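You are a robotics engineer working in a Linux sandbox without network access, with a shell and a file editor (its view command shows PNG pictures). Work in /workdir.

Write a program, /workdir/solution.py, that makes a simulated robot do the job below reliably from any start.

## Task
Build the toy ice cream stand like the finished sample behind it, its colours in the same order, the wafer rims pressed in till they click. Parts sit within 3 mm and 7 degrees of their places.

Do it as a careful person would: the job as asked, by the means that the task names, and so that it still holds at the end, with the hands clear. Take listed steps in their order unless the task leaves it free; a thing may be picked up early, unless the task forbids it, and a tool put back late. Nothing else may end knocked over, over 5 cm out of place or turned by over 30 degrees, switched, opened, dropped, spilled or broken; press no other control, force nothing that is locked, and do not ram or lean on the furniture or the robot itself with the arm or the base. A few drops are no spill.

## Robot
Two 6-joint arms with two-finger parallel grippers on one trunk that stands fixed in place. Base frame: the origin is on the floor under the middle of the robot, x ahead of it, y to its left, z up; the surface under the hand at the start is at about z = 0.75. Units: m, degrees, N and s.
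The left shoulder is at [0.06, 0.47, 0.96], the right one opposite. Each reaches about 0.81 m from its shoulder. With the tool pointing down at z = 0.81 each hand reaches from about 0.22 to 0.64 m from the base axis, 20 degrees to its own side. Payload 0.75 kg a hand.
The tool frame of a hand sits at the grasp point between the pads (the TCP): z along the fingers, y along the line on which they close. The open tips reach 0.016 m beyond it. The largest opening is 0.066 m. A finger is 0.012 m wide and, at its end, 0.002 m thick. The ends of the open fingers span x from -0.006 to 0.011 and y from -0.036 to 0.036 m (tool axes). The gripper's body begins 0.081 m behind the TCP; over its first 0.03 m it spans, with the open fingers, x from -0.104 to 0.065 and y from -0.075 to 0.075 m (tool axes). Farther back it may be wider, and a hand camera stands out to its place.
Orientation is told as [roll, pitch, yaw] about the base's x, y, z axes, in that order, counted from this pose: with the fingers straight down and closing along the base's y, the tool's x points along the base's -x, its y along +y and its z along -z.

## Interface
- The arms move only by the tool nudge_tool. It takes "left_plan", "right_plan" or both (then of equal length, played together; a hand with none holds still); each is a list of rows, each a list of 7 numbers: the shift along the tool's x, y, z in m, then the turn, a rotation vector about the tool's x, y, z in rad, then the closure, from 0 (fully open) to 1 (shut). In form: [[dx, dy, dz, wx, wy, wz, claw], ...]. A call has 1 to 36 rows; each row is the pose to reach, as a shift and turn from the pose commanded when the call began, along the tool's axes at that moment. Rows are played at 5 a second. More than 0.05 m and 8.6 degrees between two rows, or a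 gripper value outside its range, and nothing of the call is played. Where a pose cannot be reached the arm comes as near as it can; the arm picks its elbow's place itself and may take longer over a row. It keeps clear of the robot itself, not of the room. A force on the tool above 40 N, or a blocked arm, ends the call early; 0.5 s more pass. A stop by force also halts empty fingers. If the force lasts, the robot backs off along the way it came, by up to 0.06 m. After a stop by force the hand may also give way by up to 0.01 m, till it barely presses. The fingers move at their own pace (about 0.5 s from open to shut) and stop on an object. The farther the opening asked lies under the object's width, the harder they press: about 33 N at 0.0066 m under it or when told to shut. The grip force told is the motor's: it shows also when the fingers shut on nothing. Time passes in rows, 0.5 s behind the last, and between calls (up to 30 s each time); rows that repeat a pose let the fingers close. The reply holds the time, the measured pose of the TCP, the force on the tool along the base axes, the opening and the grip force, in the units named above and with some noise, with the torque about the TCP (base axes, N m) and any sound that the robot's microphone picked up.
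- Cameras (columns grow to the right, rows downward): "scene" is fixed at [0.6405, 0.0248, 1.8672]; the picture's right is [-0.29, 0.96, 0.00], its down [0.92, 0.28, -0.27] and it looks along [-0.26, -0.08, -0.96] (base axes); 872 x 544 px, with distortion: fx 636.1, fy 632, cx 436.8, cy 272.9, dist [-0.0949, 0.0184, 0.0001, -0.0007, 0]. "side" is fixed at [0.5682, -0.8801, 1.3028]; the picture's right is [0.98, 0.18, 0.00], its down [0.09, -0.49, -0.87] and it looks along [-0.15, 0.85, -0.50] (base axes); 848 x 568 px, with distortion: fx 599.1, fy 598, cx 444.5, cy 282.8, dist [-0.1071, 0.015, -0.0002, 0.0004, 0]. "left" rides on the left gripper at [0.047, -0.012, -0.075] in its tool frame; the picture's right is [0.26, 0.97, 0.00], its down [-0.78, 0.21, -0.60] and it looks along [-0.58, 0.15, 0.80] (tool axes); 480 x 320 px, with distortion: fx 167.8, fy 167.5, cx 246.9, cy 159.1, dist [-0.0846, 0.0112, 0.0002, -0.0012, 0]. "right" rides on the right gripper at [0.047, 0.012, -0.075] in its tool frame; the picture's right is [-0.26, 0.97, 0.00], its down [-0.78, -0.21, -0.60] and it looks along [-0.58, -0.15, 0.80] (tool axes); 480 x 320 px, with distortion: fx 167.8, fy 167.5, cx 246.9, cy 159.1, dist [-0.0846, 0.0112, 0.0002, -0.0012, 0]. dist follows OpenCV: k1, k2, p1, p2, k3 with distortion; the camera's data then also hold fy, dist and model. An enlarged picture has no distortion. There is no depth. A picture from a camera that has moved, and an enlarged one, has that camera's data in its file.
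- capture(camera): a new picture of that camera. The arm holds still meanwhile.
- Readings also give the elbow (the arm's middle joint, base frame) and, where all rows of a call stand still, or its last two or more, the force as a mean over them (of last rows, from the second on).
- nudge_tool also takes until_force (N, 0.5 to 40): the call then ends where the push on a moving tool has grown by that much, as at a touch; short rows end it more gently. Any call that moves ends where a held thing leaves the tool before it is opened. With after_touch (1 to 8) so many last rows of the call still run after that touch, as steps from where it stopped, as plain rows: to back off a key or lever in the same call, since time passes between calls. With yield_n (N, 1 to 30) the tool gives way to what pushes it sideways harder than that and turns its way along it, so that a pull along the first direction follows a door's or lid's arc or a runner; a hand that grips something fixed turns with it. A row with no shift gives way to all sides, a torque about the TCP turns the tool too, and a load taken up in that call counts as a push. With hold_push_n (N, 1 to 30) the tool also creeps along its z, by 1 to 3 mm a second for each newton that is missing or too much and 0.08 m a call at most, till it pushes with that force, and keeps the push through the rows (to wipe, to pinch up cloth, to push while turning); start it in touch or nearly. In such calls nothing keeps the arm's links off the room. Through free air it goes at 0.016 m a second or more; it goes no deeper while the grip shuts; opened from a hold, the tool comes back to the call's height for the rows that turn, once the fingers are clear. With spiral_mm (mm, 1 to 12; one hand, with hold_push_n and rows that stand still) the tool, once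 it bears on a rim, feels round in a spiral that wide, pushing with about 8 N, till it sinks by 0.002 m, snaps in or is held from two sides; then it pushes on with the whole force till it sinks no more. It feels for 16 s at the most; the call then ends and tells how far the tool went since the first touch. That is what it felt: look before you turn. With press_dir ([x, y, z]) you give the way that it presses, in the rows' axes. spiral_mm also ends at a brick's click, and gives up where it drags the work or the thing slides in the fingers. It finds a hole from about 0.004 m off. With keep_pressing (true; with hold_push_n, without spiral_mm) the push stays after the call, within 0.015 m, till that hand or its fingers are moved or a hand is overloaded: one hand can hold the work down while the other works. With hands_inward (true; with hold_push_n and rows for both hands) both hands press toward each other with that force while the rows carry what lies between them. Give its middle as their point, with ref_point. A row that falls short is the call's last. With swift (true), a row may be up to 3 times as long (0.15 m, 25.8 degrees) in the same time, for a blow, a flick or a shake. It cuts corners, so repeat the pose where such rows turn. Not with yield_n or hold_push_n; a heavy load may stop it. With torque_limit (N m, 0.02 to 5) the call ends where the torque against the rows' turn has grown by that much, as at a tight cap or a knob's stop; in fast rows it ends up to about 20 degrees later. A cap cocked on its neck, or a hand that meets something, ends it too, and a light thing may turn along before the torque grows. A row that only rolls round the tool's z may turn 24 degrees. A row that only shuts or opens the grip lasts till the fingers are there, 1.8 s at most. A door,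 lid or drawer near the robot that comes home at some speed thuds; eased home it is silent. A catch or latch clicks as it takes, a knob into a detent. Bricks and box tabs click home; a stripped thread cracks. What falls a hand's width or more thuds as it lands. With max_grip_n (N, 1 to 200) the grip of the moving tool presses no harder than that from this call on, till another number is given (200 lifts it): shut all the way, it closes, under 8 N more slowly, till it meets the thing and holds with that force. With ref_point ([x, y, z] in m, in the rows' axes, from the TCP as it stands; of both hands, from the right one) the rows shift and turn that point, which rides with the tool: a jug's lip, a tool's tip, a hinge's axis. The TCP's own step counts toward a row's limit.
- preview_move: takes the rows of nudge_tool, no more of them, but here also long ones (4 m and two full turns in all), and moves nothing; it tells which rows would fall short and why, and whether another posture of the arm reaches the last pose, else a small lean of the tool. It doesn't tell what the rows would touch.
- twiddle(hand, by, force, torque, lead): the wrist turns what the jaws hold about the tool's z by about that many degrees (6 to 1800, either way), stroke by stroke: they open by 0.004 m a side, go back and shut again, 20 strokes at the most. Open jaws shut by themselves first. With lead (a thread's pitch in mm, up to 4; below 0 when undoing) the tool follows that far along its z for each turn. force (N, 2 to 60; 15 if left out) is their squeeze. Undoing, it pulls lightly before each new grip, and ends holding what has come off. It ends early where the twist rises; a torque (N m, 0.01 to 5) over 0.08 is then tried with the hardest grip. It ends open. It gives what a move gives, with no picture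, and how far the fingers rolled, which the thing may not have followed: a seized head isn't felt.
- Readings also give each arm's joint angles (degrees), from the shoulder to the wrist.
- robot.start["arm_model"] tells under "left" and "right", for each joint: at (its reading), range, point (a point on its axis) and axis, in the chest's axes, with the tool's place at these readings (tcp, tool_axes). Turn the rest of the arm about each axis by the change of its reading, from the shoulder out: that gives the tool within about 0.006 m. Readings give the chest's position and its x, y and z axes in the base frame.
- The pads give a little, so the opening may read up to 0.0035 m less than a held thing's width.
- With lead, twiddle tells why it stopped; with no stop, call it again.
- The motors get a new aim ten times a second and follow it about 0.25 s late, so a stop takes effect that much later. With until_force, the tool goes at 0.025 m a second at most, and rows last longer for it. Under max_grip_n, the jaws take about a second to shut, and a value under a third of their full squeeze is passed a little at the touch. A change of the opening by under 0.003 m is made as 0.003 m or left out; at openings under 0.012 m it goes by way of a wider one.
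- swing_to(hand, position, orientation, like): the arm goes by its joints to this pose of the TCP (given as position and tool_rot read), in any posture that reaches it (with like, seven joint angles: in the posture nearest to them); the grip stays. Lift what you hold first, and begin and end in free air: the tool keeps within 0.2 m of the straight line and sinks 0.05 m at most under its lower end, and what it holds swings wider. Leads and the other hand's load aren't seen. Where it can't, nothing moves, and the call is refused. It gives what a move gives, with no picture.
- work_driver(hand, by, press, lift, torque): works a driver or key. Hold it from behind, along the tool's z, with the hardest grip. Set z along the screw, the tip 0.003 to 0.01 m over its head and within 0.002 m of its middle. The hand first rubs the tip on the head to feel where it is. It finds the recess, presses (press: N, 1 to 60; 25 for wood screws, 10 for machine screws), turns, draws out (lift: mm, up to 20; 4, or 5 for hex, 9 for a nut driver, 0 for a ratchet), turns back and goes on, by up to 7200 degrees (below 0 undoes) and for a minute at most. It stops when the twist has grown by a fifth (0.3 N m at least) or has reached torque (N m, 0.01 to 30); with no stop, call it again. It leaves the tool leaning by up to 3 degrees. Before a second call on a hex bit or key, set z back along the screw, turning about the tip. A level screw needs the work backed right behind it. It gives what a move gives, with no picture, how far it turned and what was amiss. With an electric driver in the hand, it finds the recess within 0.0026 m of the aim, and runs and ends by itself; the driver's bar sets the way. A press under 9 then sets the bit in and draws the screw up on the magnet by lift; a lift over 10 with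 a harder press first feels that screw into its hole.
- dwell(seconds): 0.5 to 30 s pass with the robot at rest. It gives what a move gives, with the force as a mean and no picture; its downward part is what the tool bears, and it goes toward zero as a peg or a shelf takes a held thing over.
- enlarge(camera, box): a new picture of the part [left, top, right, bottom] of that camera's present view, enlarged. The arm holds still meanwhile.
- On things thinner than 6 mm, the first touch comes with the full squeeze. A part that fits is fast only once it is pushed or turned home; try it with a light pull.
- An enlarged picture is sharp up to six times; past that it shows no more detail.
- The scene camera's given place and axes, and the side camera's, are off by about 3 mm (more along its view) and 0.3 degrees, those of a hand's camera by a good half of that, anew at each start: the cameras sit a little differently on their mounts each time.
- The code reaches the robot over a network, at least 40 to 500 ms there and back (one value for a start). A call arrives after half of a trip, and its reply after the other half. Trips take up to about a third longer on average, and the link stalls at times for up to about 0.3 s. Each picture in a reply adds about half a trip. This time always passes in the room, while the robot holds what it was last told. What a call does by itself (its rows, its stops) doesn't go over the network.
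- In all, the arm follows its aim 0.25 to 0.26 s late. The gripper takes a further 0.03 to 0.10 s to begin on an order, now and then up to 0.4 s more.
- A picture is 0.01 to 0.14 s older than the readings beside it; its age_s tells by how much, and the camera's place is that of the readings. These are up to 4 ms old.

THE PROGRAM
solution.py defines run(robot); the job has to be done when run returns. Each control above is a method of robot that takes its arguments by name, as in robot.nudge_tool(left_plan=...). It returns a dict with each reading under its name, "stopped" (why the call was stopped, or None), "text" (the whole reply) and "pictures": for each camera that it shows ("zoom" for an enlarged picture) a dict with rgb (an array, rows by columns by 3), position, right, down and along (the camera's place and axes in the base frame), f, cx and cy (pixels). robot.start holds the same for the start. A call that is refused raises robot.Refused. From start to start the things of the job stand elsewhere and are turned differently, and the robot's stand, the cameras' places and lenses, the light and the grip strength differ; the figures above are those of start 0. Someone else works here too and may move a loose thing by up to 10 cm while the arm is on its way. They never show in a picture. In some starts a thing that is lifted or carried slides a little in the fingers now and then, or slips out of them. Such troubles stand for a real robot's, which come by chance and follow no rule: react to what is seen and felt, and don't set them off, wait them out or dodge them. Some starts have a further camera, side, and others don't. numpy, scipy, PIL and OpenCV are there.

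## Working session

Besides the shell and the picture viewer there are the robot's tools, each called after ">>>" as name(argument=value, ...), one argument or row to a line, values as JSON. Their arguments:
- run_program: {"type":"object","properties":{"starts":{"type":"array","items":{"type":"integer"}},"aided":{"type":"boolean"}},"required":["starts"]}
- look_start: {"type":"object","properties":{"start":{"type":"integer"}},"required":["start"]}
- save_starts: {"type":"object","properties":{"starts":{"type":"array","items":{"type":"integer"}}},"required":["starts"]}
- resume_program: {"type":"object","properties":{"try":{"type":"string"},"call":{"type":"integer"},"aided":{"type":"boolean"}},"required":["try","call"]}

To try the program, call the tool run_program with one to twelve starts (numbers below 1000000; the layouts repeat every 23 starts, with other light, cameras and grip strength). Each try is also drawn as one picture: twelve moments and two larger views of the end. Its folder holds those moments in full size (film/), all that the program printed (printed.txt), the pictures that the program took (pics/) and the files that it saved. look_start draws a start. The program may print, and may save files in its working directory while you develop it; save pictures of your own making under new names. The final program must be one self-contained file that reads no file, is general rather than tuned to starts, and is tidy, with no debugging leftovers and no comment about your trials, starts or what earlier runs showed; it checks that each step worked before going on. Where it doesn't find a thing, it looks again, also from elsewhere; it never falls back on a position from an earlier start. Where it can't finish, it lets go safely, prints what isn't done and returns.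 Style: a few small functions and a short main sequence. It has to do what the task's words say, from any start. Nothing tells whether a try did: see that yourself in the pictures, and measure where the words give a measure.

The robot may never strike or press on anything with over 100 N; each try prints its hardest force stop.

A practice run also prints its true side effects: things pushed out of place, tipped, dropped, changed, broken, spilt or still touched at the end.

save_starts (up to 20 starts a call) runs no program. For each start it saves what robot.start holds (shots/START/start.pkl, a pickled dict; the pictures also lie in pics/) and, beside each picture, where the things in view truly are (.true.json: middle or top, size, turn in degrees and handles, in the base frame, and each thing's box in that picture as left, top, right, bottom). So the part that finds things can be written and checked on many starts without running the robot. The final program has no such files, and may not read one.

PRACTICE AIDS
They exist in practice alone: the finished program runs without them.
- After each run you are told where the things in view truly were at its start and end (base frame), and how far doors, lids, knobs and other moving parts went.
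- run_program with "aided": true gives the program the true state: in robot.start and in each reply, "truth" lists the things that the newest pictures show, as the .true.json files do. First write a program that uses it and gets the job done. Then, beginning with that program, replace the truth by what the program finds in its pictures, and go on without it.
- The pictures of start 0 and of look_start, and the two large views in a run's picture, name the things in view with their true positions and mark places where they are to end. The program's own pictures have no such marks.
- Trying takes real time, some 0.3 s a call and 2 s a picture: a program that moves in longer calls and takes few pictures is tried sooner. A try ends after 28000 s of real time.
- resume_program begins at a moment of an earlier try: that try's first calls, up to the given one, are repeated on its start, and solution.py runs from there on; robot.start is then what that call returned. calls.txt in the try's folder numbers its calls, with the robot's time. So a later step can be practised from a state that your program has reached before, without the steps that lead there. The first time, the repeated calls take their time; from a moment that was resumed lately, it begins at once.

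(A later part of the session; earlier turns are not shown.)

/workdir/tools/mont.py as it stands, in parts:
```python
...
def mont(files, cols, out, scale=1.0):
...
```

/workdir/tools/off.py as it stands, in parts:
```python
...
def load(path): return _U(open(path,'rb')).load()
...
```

```bash
cd /workdir; ls shots/8 shots/8/pics; cat shots/8/pics/*scene.true.json | head -c 3500
```

```text
shots/8:
pics
start.pkl

shots/8/pics:
000_left.json
000_left.png
000_left.true.json
000_right.json
000_right.png
000_right.true.json
000_scene.json
000_scene.png
000_scene.true.json
000_side.json
000_side.png
000_side.true.json
{"time_s": 0.0, "things": [{"name": "stand base", "centre": [0.572, 0.17, 0.758], "size": [0.26, 0.092, 0.016], "yaw": 86.0, "tilt": 0, "foot_top_z": [0.75, 0.766], "box": [347, 206, 468, 252]}, {"name": "cone deck", "centre": [0.417, 0.135, 0.755], "size": [0.244, 0.056, 0.01], "yaw": -80.0, "tilt": 0, "foot_top_z": [0.75, 0.76], "box": [369, 275, 485, 322]}, {"name": "stand pillar", "centre": [0.261, 0.166, 0.79], "size": [0.028, 0.024, 0.08], "yaw": 5.0, "tilt": 0, "foot_top_z": [0.75, 0.83], "box": [407, 365, 420, 379]}, {"name": "stand pillar", "centre": [0.318, -0.127, 0.79], "size": [0.028, 0.024, 0.08], "yaw": 16.0, "tilt": 0, "foot_top_z": [0.75, 0.83], "box": [551, 331, 565, 346]}, {"name": "wafer cone", "centre": [0.608, 0.594, 0.762], "size": [0.055, 0.048, 0.07], "yaw": 94.0, "tilt": 72, "foot_top_z": [0.717, 0.807], "box": [209, 202, 231, 236]}, {"name": "ice cream scoop", "centre": [0.44, -0.067, 0.776], "size": [0.047, 0.047, 0.052], "yaw": -162.0, "tilt": 0, "foot_top_z": [0.75, 0.801], "box": [509, 272, 532, 290]}, {"name": "wafer cone", "centre": [0.402, 0.303, 0.762], "size": [0.055, 0.048, 0.07], "yaw": 47.0, "tilt": 72, "foot_top_z": [0.717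, 0.807], "box": [333, 290, 368, 314]}, {"name": "ice cream scoop", "centre": [0.643, -0.105, 0.776], "size": [0.047, 0.047, 0.052], "yaw": 4.0, "tilt": 0, "foot_top_z": [0.75, 0.801], "box": [521, 180, 543, 203]}, {"name": "wafer cone", "centre": [0.333, 0.221, 0.762], "size": [0.055, 0.048, 0.07], "yaw": -177.0, "tilt": 72, "foot_top_z": [0.717, 0.807], "box": [366, 330, 401, 358]}, {"name": "ice cream scoop", "centre": [0.634, -0.261, 0.776], "size": [0.047, 0.047, 0.052], "yaw": 38.0, "tilt": 0, "foot_top_z": [0.75, 0.801], "box": [590, 181, 614, 204]}, {"name": "wafer rim", "centre": [0.314, 0.467, 0.758], "size": [0.059, 0.051, 0.017], "yaw": -99.0, "tilt": 0, "foot_top_z": [0.75, 0.767], "box": [256, 339, 285, 365]}, {"name": "wafer rim", "centre": [0.41, 0.48, 0.758], "size": [0.059, 0.051, 0.017], "yaw": -68.0, "tilt": 0, "foot_top_z": [0.75, 0.767], "box": [254, 294, 278, 321]}, {"name": "wafer rim", "centre": [0.341, 0.371, 0.758], "size": [0.059, 0.051, 0.017], "yaw": -45.0, "tilt": 0, "foot_top_z": [0.75, 0.767], "box": [302, 325, 329, 351]}, {"name": "wooden cone stand", "centre": [0.537, 0.45, 0.783], "size": [0.216, 0.084, 0.066], "yaw": -90.0, "tilt": 0, "foot_top_z": [0.75, 0.816], "box": [221, 228, 330, 271]}, {"name": "peg board", "centre": [0.537, -0.15, 0.759], "size": [0.216, 0.064, 0.019], "yaw": -90.0, "tilt": 0, "foot_top_z": [0.75, 0.769], "box": [504, 221, 606, 255]}, {"name": "approved sample", "centre": [0.752, 0.15, 0.846], "size": [0.29, 0.11, 0.193], "yaw": -90.0, "tilt": 0, "foot_top_z": [0.75, 0.943], "box": [347, 106, 481, 179]}]}
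```

```bash
cd /workdir; python -c "
import cv2
a=cv2.imread('runs/073_start307/pics/000_scene.png'); print(a.shape)
cv2.imwrite('v/a.png',cv2.resize(a,None,fx=1.8,fy=1.8,interpolation=cv2.INTER_CUBIC))"
```

```text
(544, 872, 3)
```

View /workdir/v/a.png

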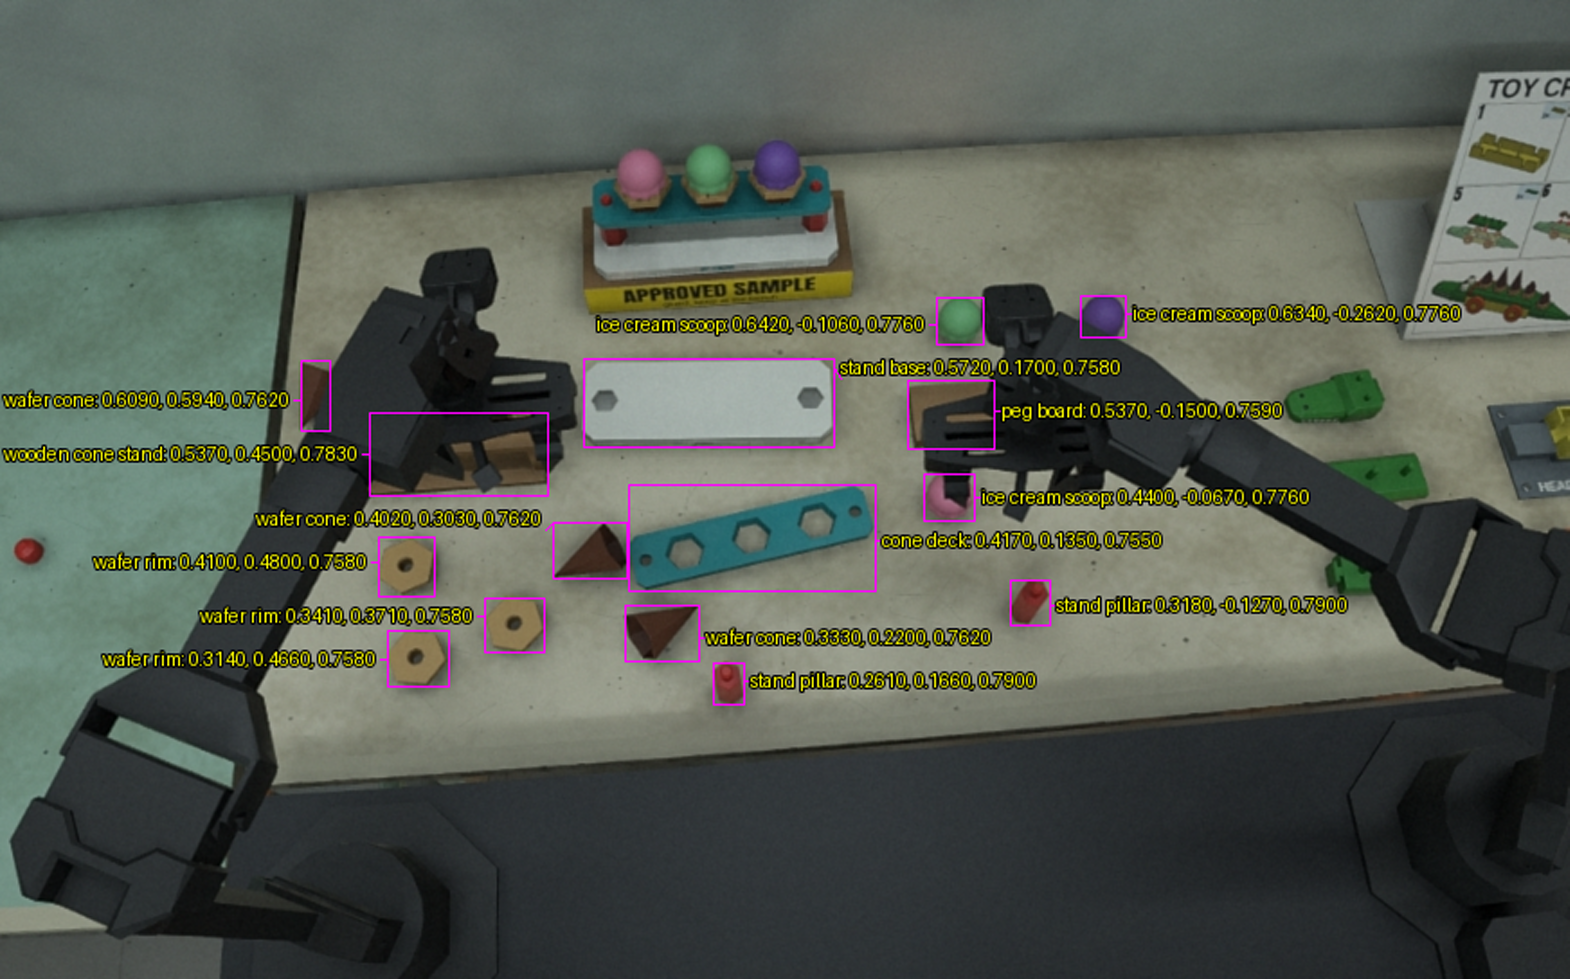

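```bash
cd /workdir; cat > tools/story.py <<'EOF'
import glob,json,sys,cv2,numpy as np
sys.path.insert(0,'tools'); from mont import mont
d,out,cols=sys.argv[1],sys.argv[2],int(sys.argv[3])
num=lambda f:int(f.split('/')[-1].split('_')[0])
ims=[];last=None
for f in sorted(glob.glob(d+'/pics/*_scene.png'),key=num):
    c=json.load(open(f[:-3]+'json')); im=cv2.imread(f)
    R=np.array([c['right'],c['down'],c['along']]); P=np.array(c['position'])
    def pr(p):
        v=R@(np.array(p)-P); return [c['cx']+c['f']*v[0]/v[2], c['cy']+c['f']*v[1]/v[2]]
    src=np.float32([pr((.7,.52,.76)),pr((.7,-.25,.76)),pr((.22,-.25,.76)),pr((.22,.52,.76))])
    o=cv2.warpPerspective(im,cv2.getPerspectiveTransform(src,np.float32([[0,0],[308,0],[308,192],[0,192]])),(308,192),flags=cv2.INTER_CUBIC)
    g=cv2.GaussianBlur(o,(0,0),1.5).astype(float)
    if last is not None and (np.abs(g-last).max(2)>25).sum()<12: continue
    last=g; cv2.putText(o,str(num(f)),(4,16),0,.55,(0,255,255),1); ims.append(o)
print(len(ims)); mont(ims,cols,out)
EOF
python tools/story.py runs/071_start313 v/s313.png 5; python tools/story.py runs/072_start315 v/s315.png 5; python tools/story.py runs/072_start316 v/s316.png 5
```

```text
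18
17
17
```

View /workdir/v/s313.png

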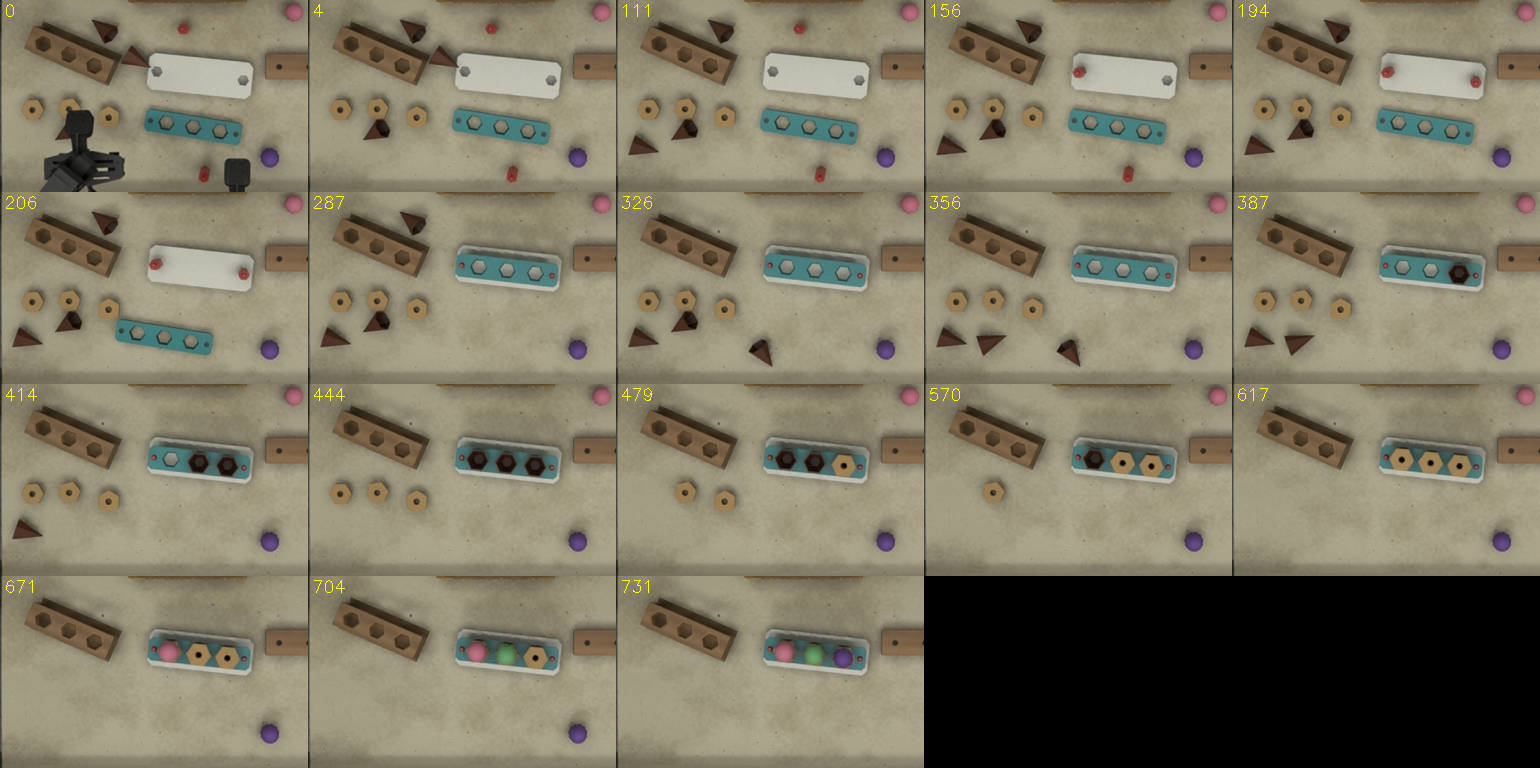

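View /workdir/v/s315.png

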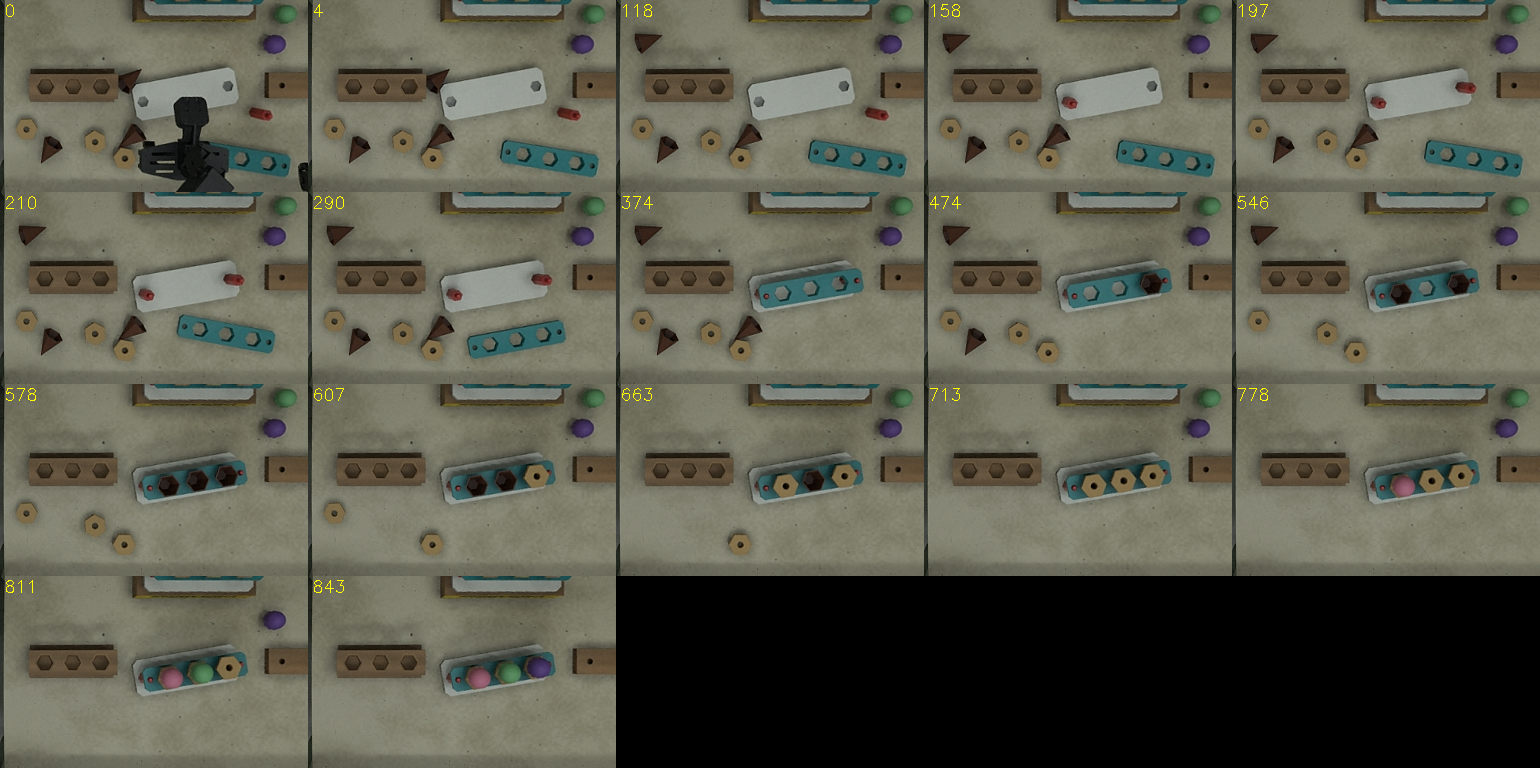

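View /workdir/v/s316.png

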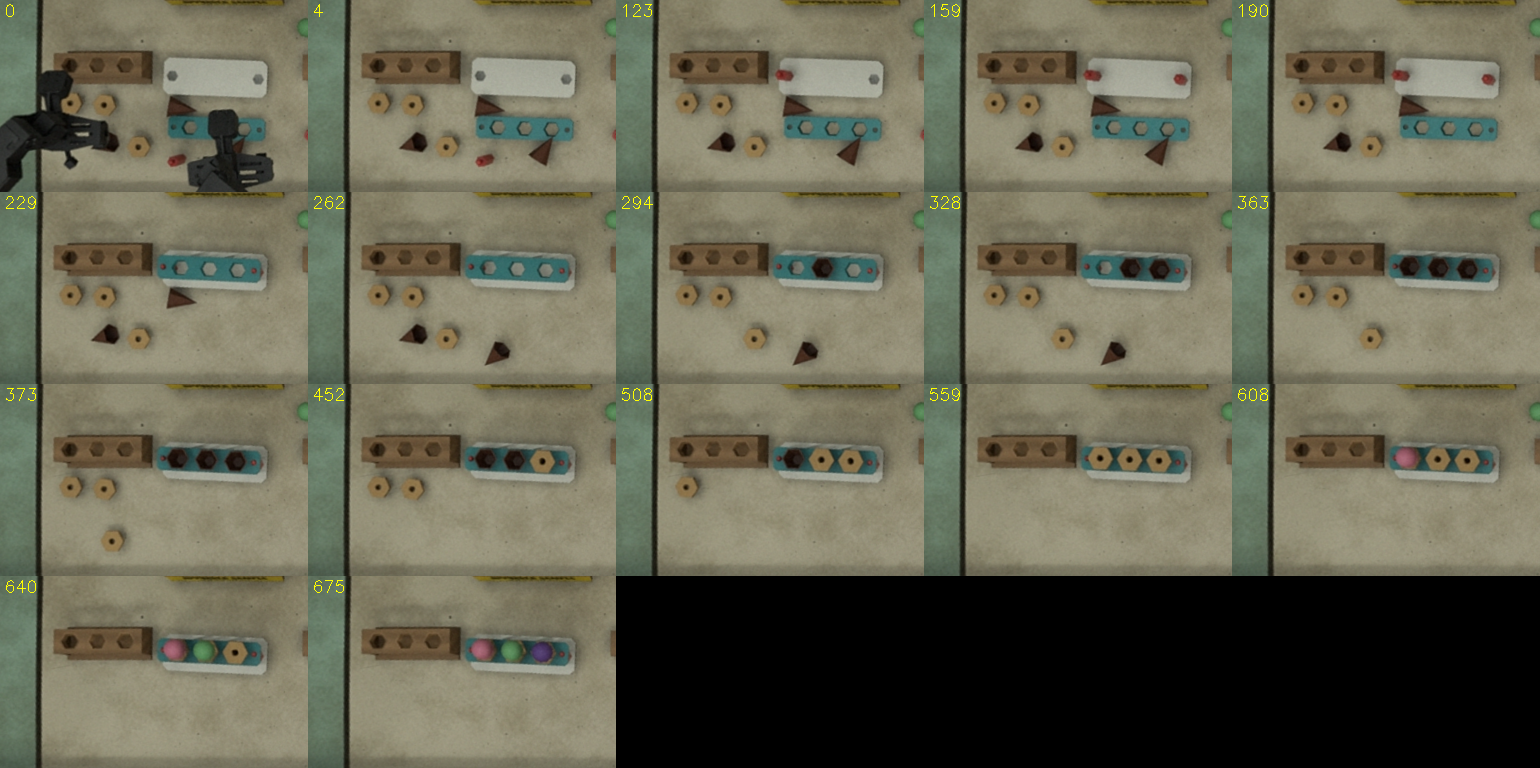

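```bash
cd /workdir; cmp solution.py runs/072_start308/solution.py && cmp solution.py runs/071_start310/solution.py && echo "same file as tried"; python -m py_compile solution.py && echo compiles; grep -n -E "open\(|imread|pickle|np\.load|truth|SPY|imwrite" solution.py; grep -n "print(" solution.py; grep -n -E "^(import|from) " solution.py
```

```text
same file as tried
compiles
1508:                print(f'A {thing.kind} has left its place.')
2031:            print('Trying again:', trouble)
2044:            print('Trying again:', trouble)
2053:    print('Not done: ' + ', '.join(world.undone()) if world.undone() else 'The stand is built.')
7:import contextlib
8:import copy
9:import functools
10:import itertools
12:import cv2
13:import numpy as np
14:from scipy.optimize import least_squares, linear_sum_assignment
15:from scipy.spatial.distance import cdist
16:from scipy.spatial.transform import Rotation
```

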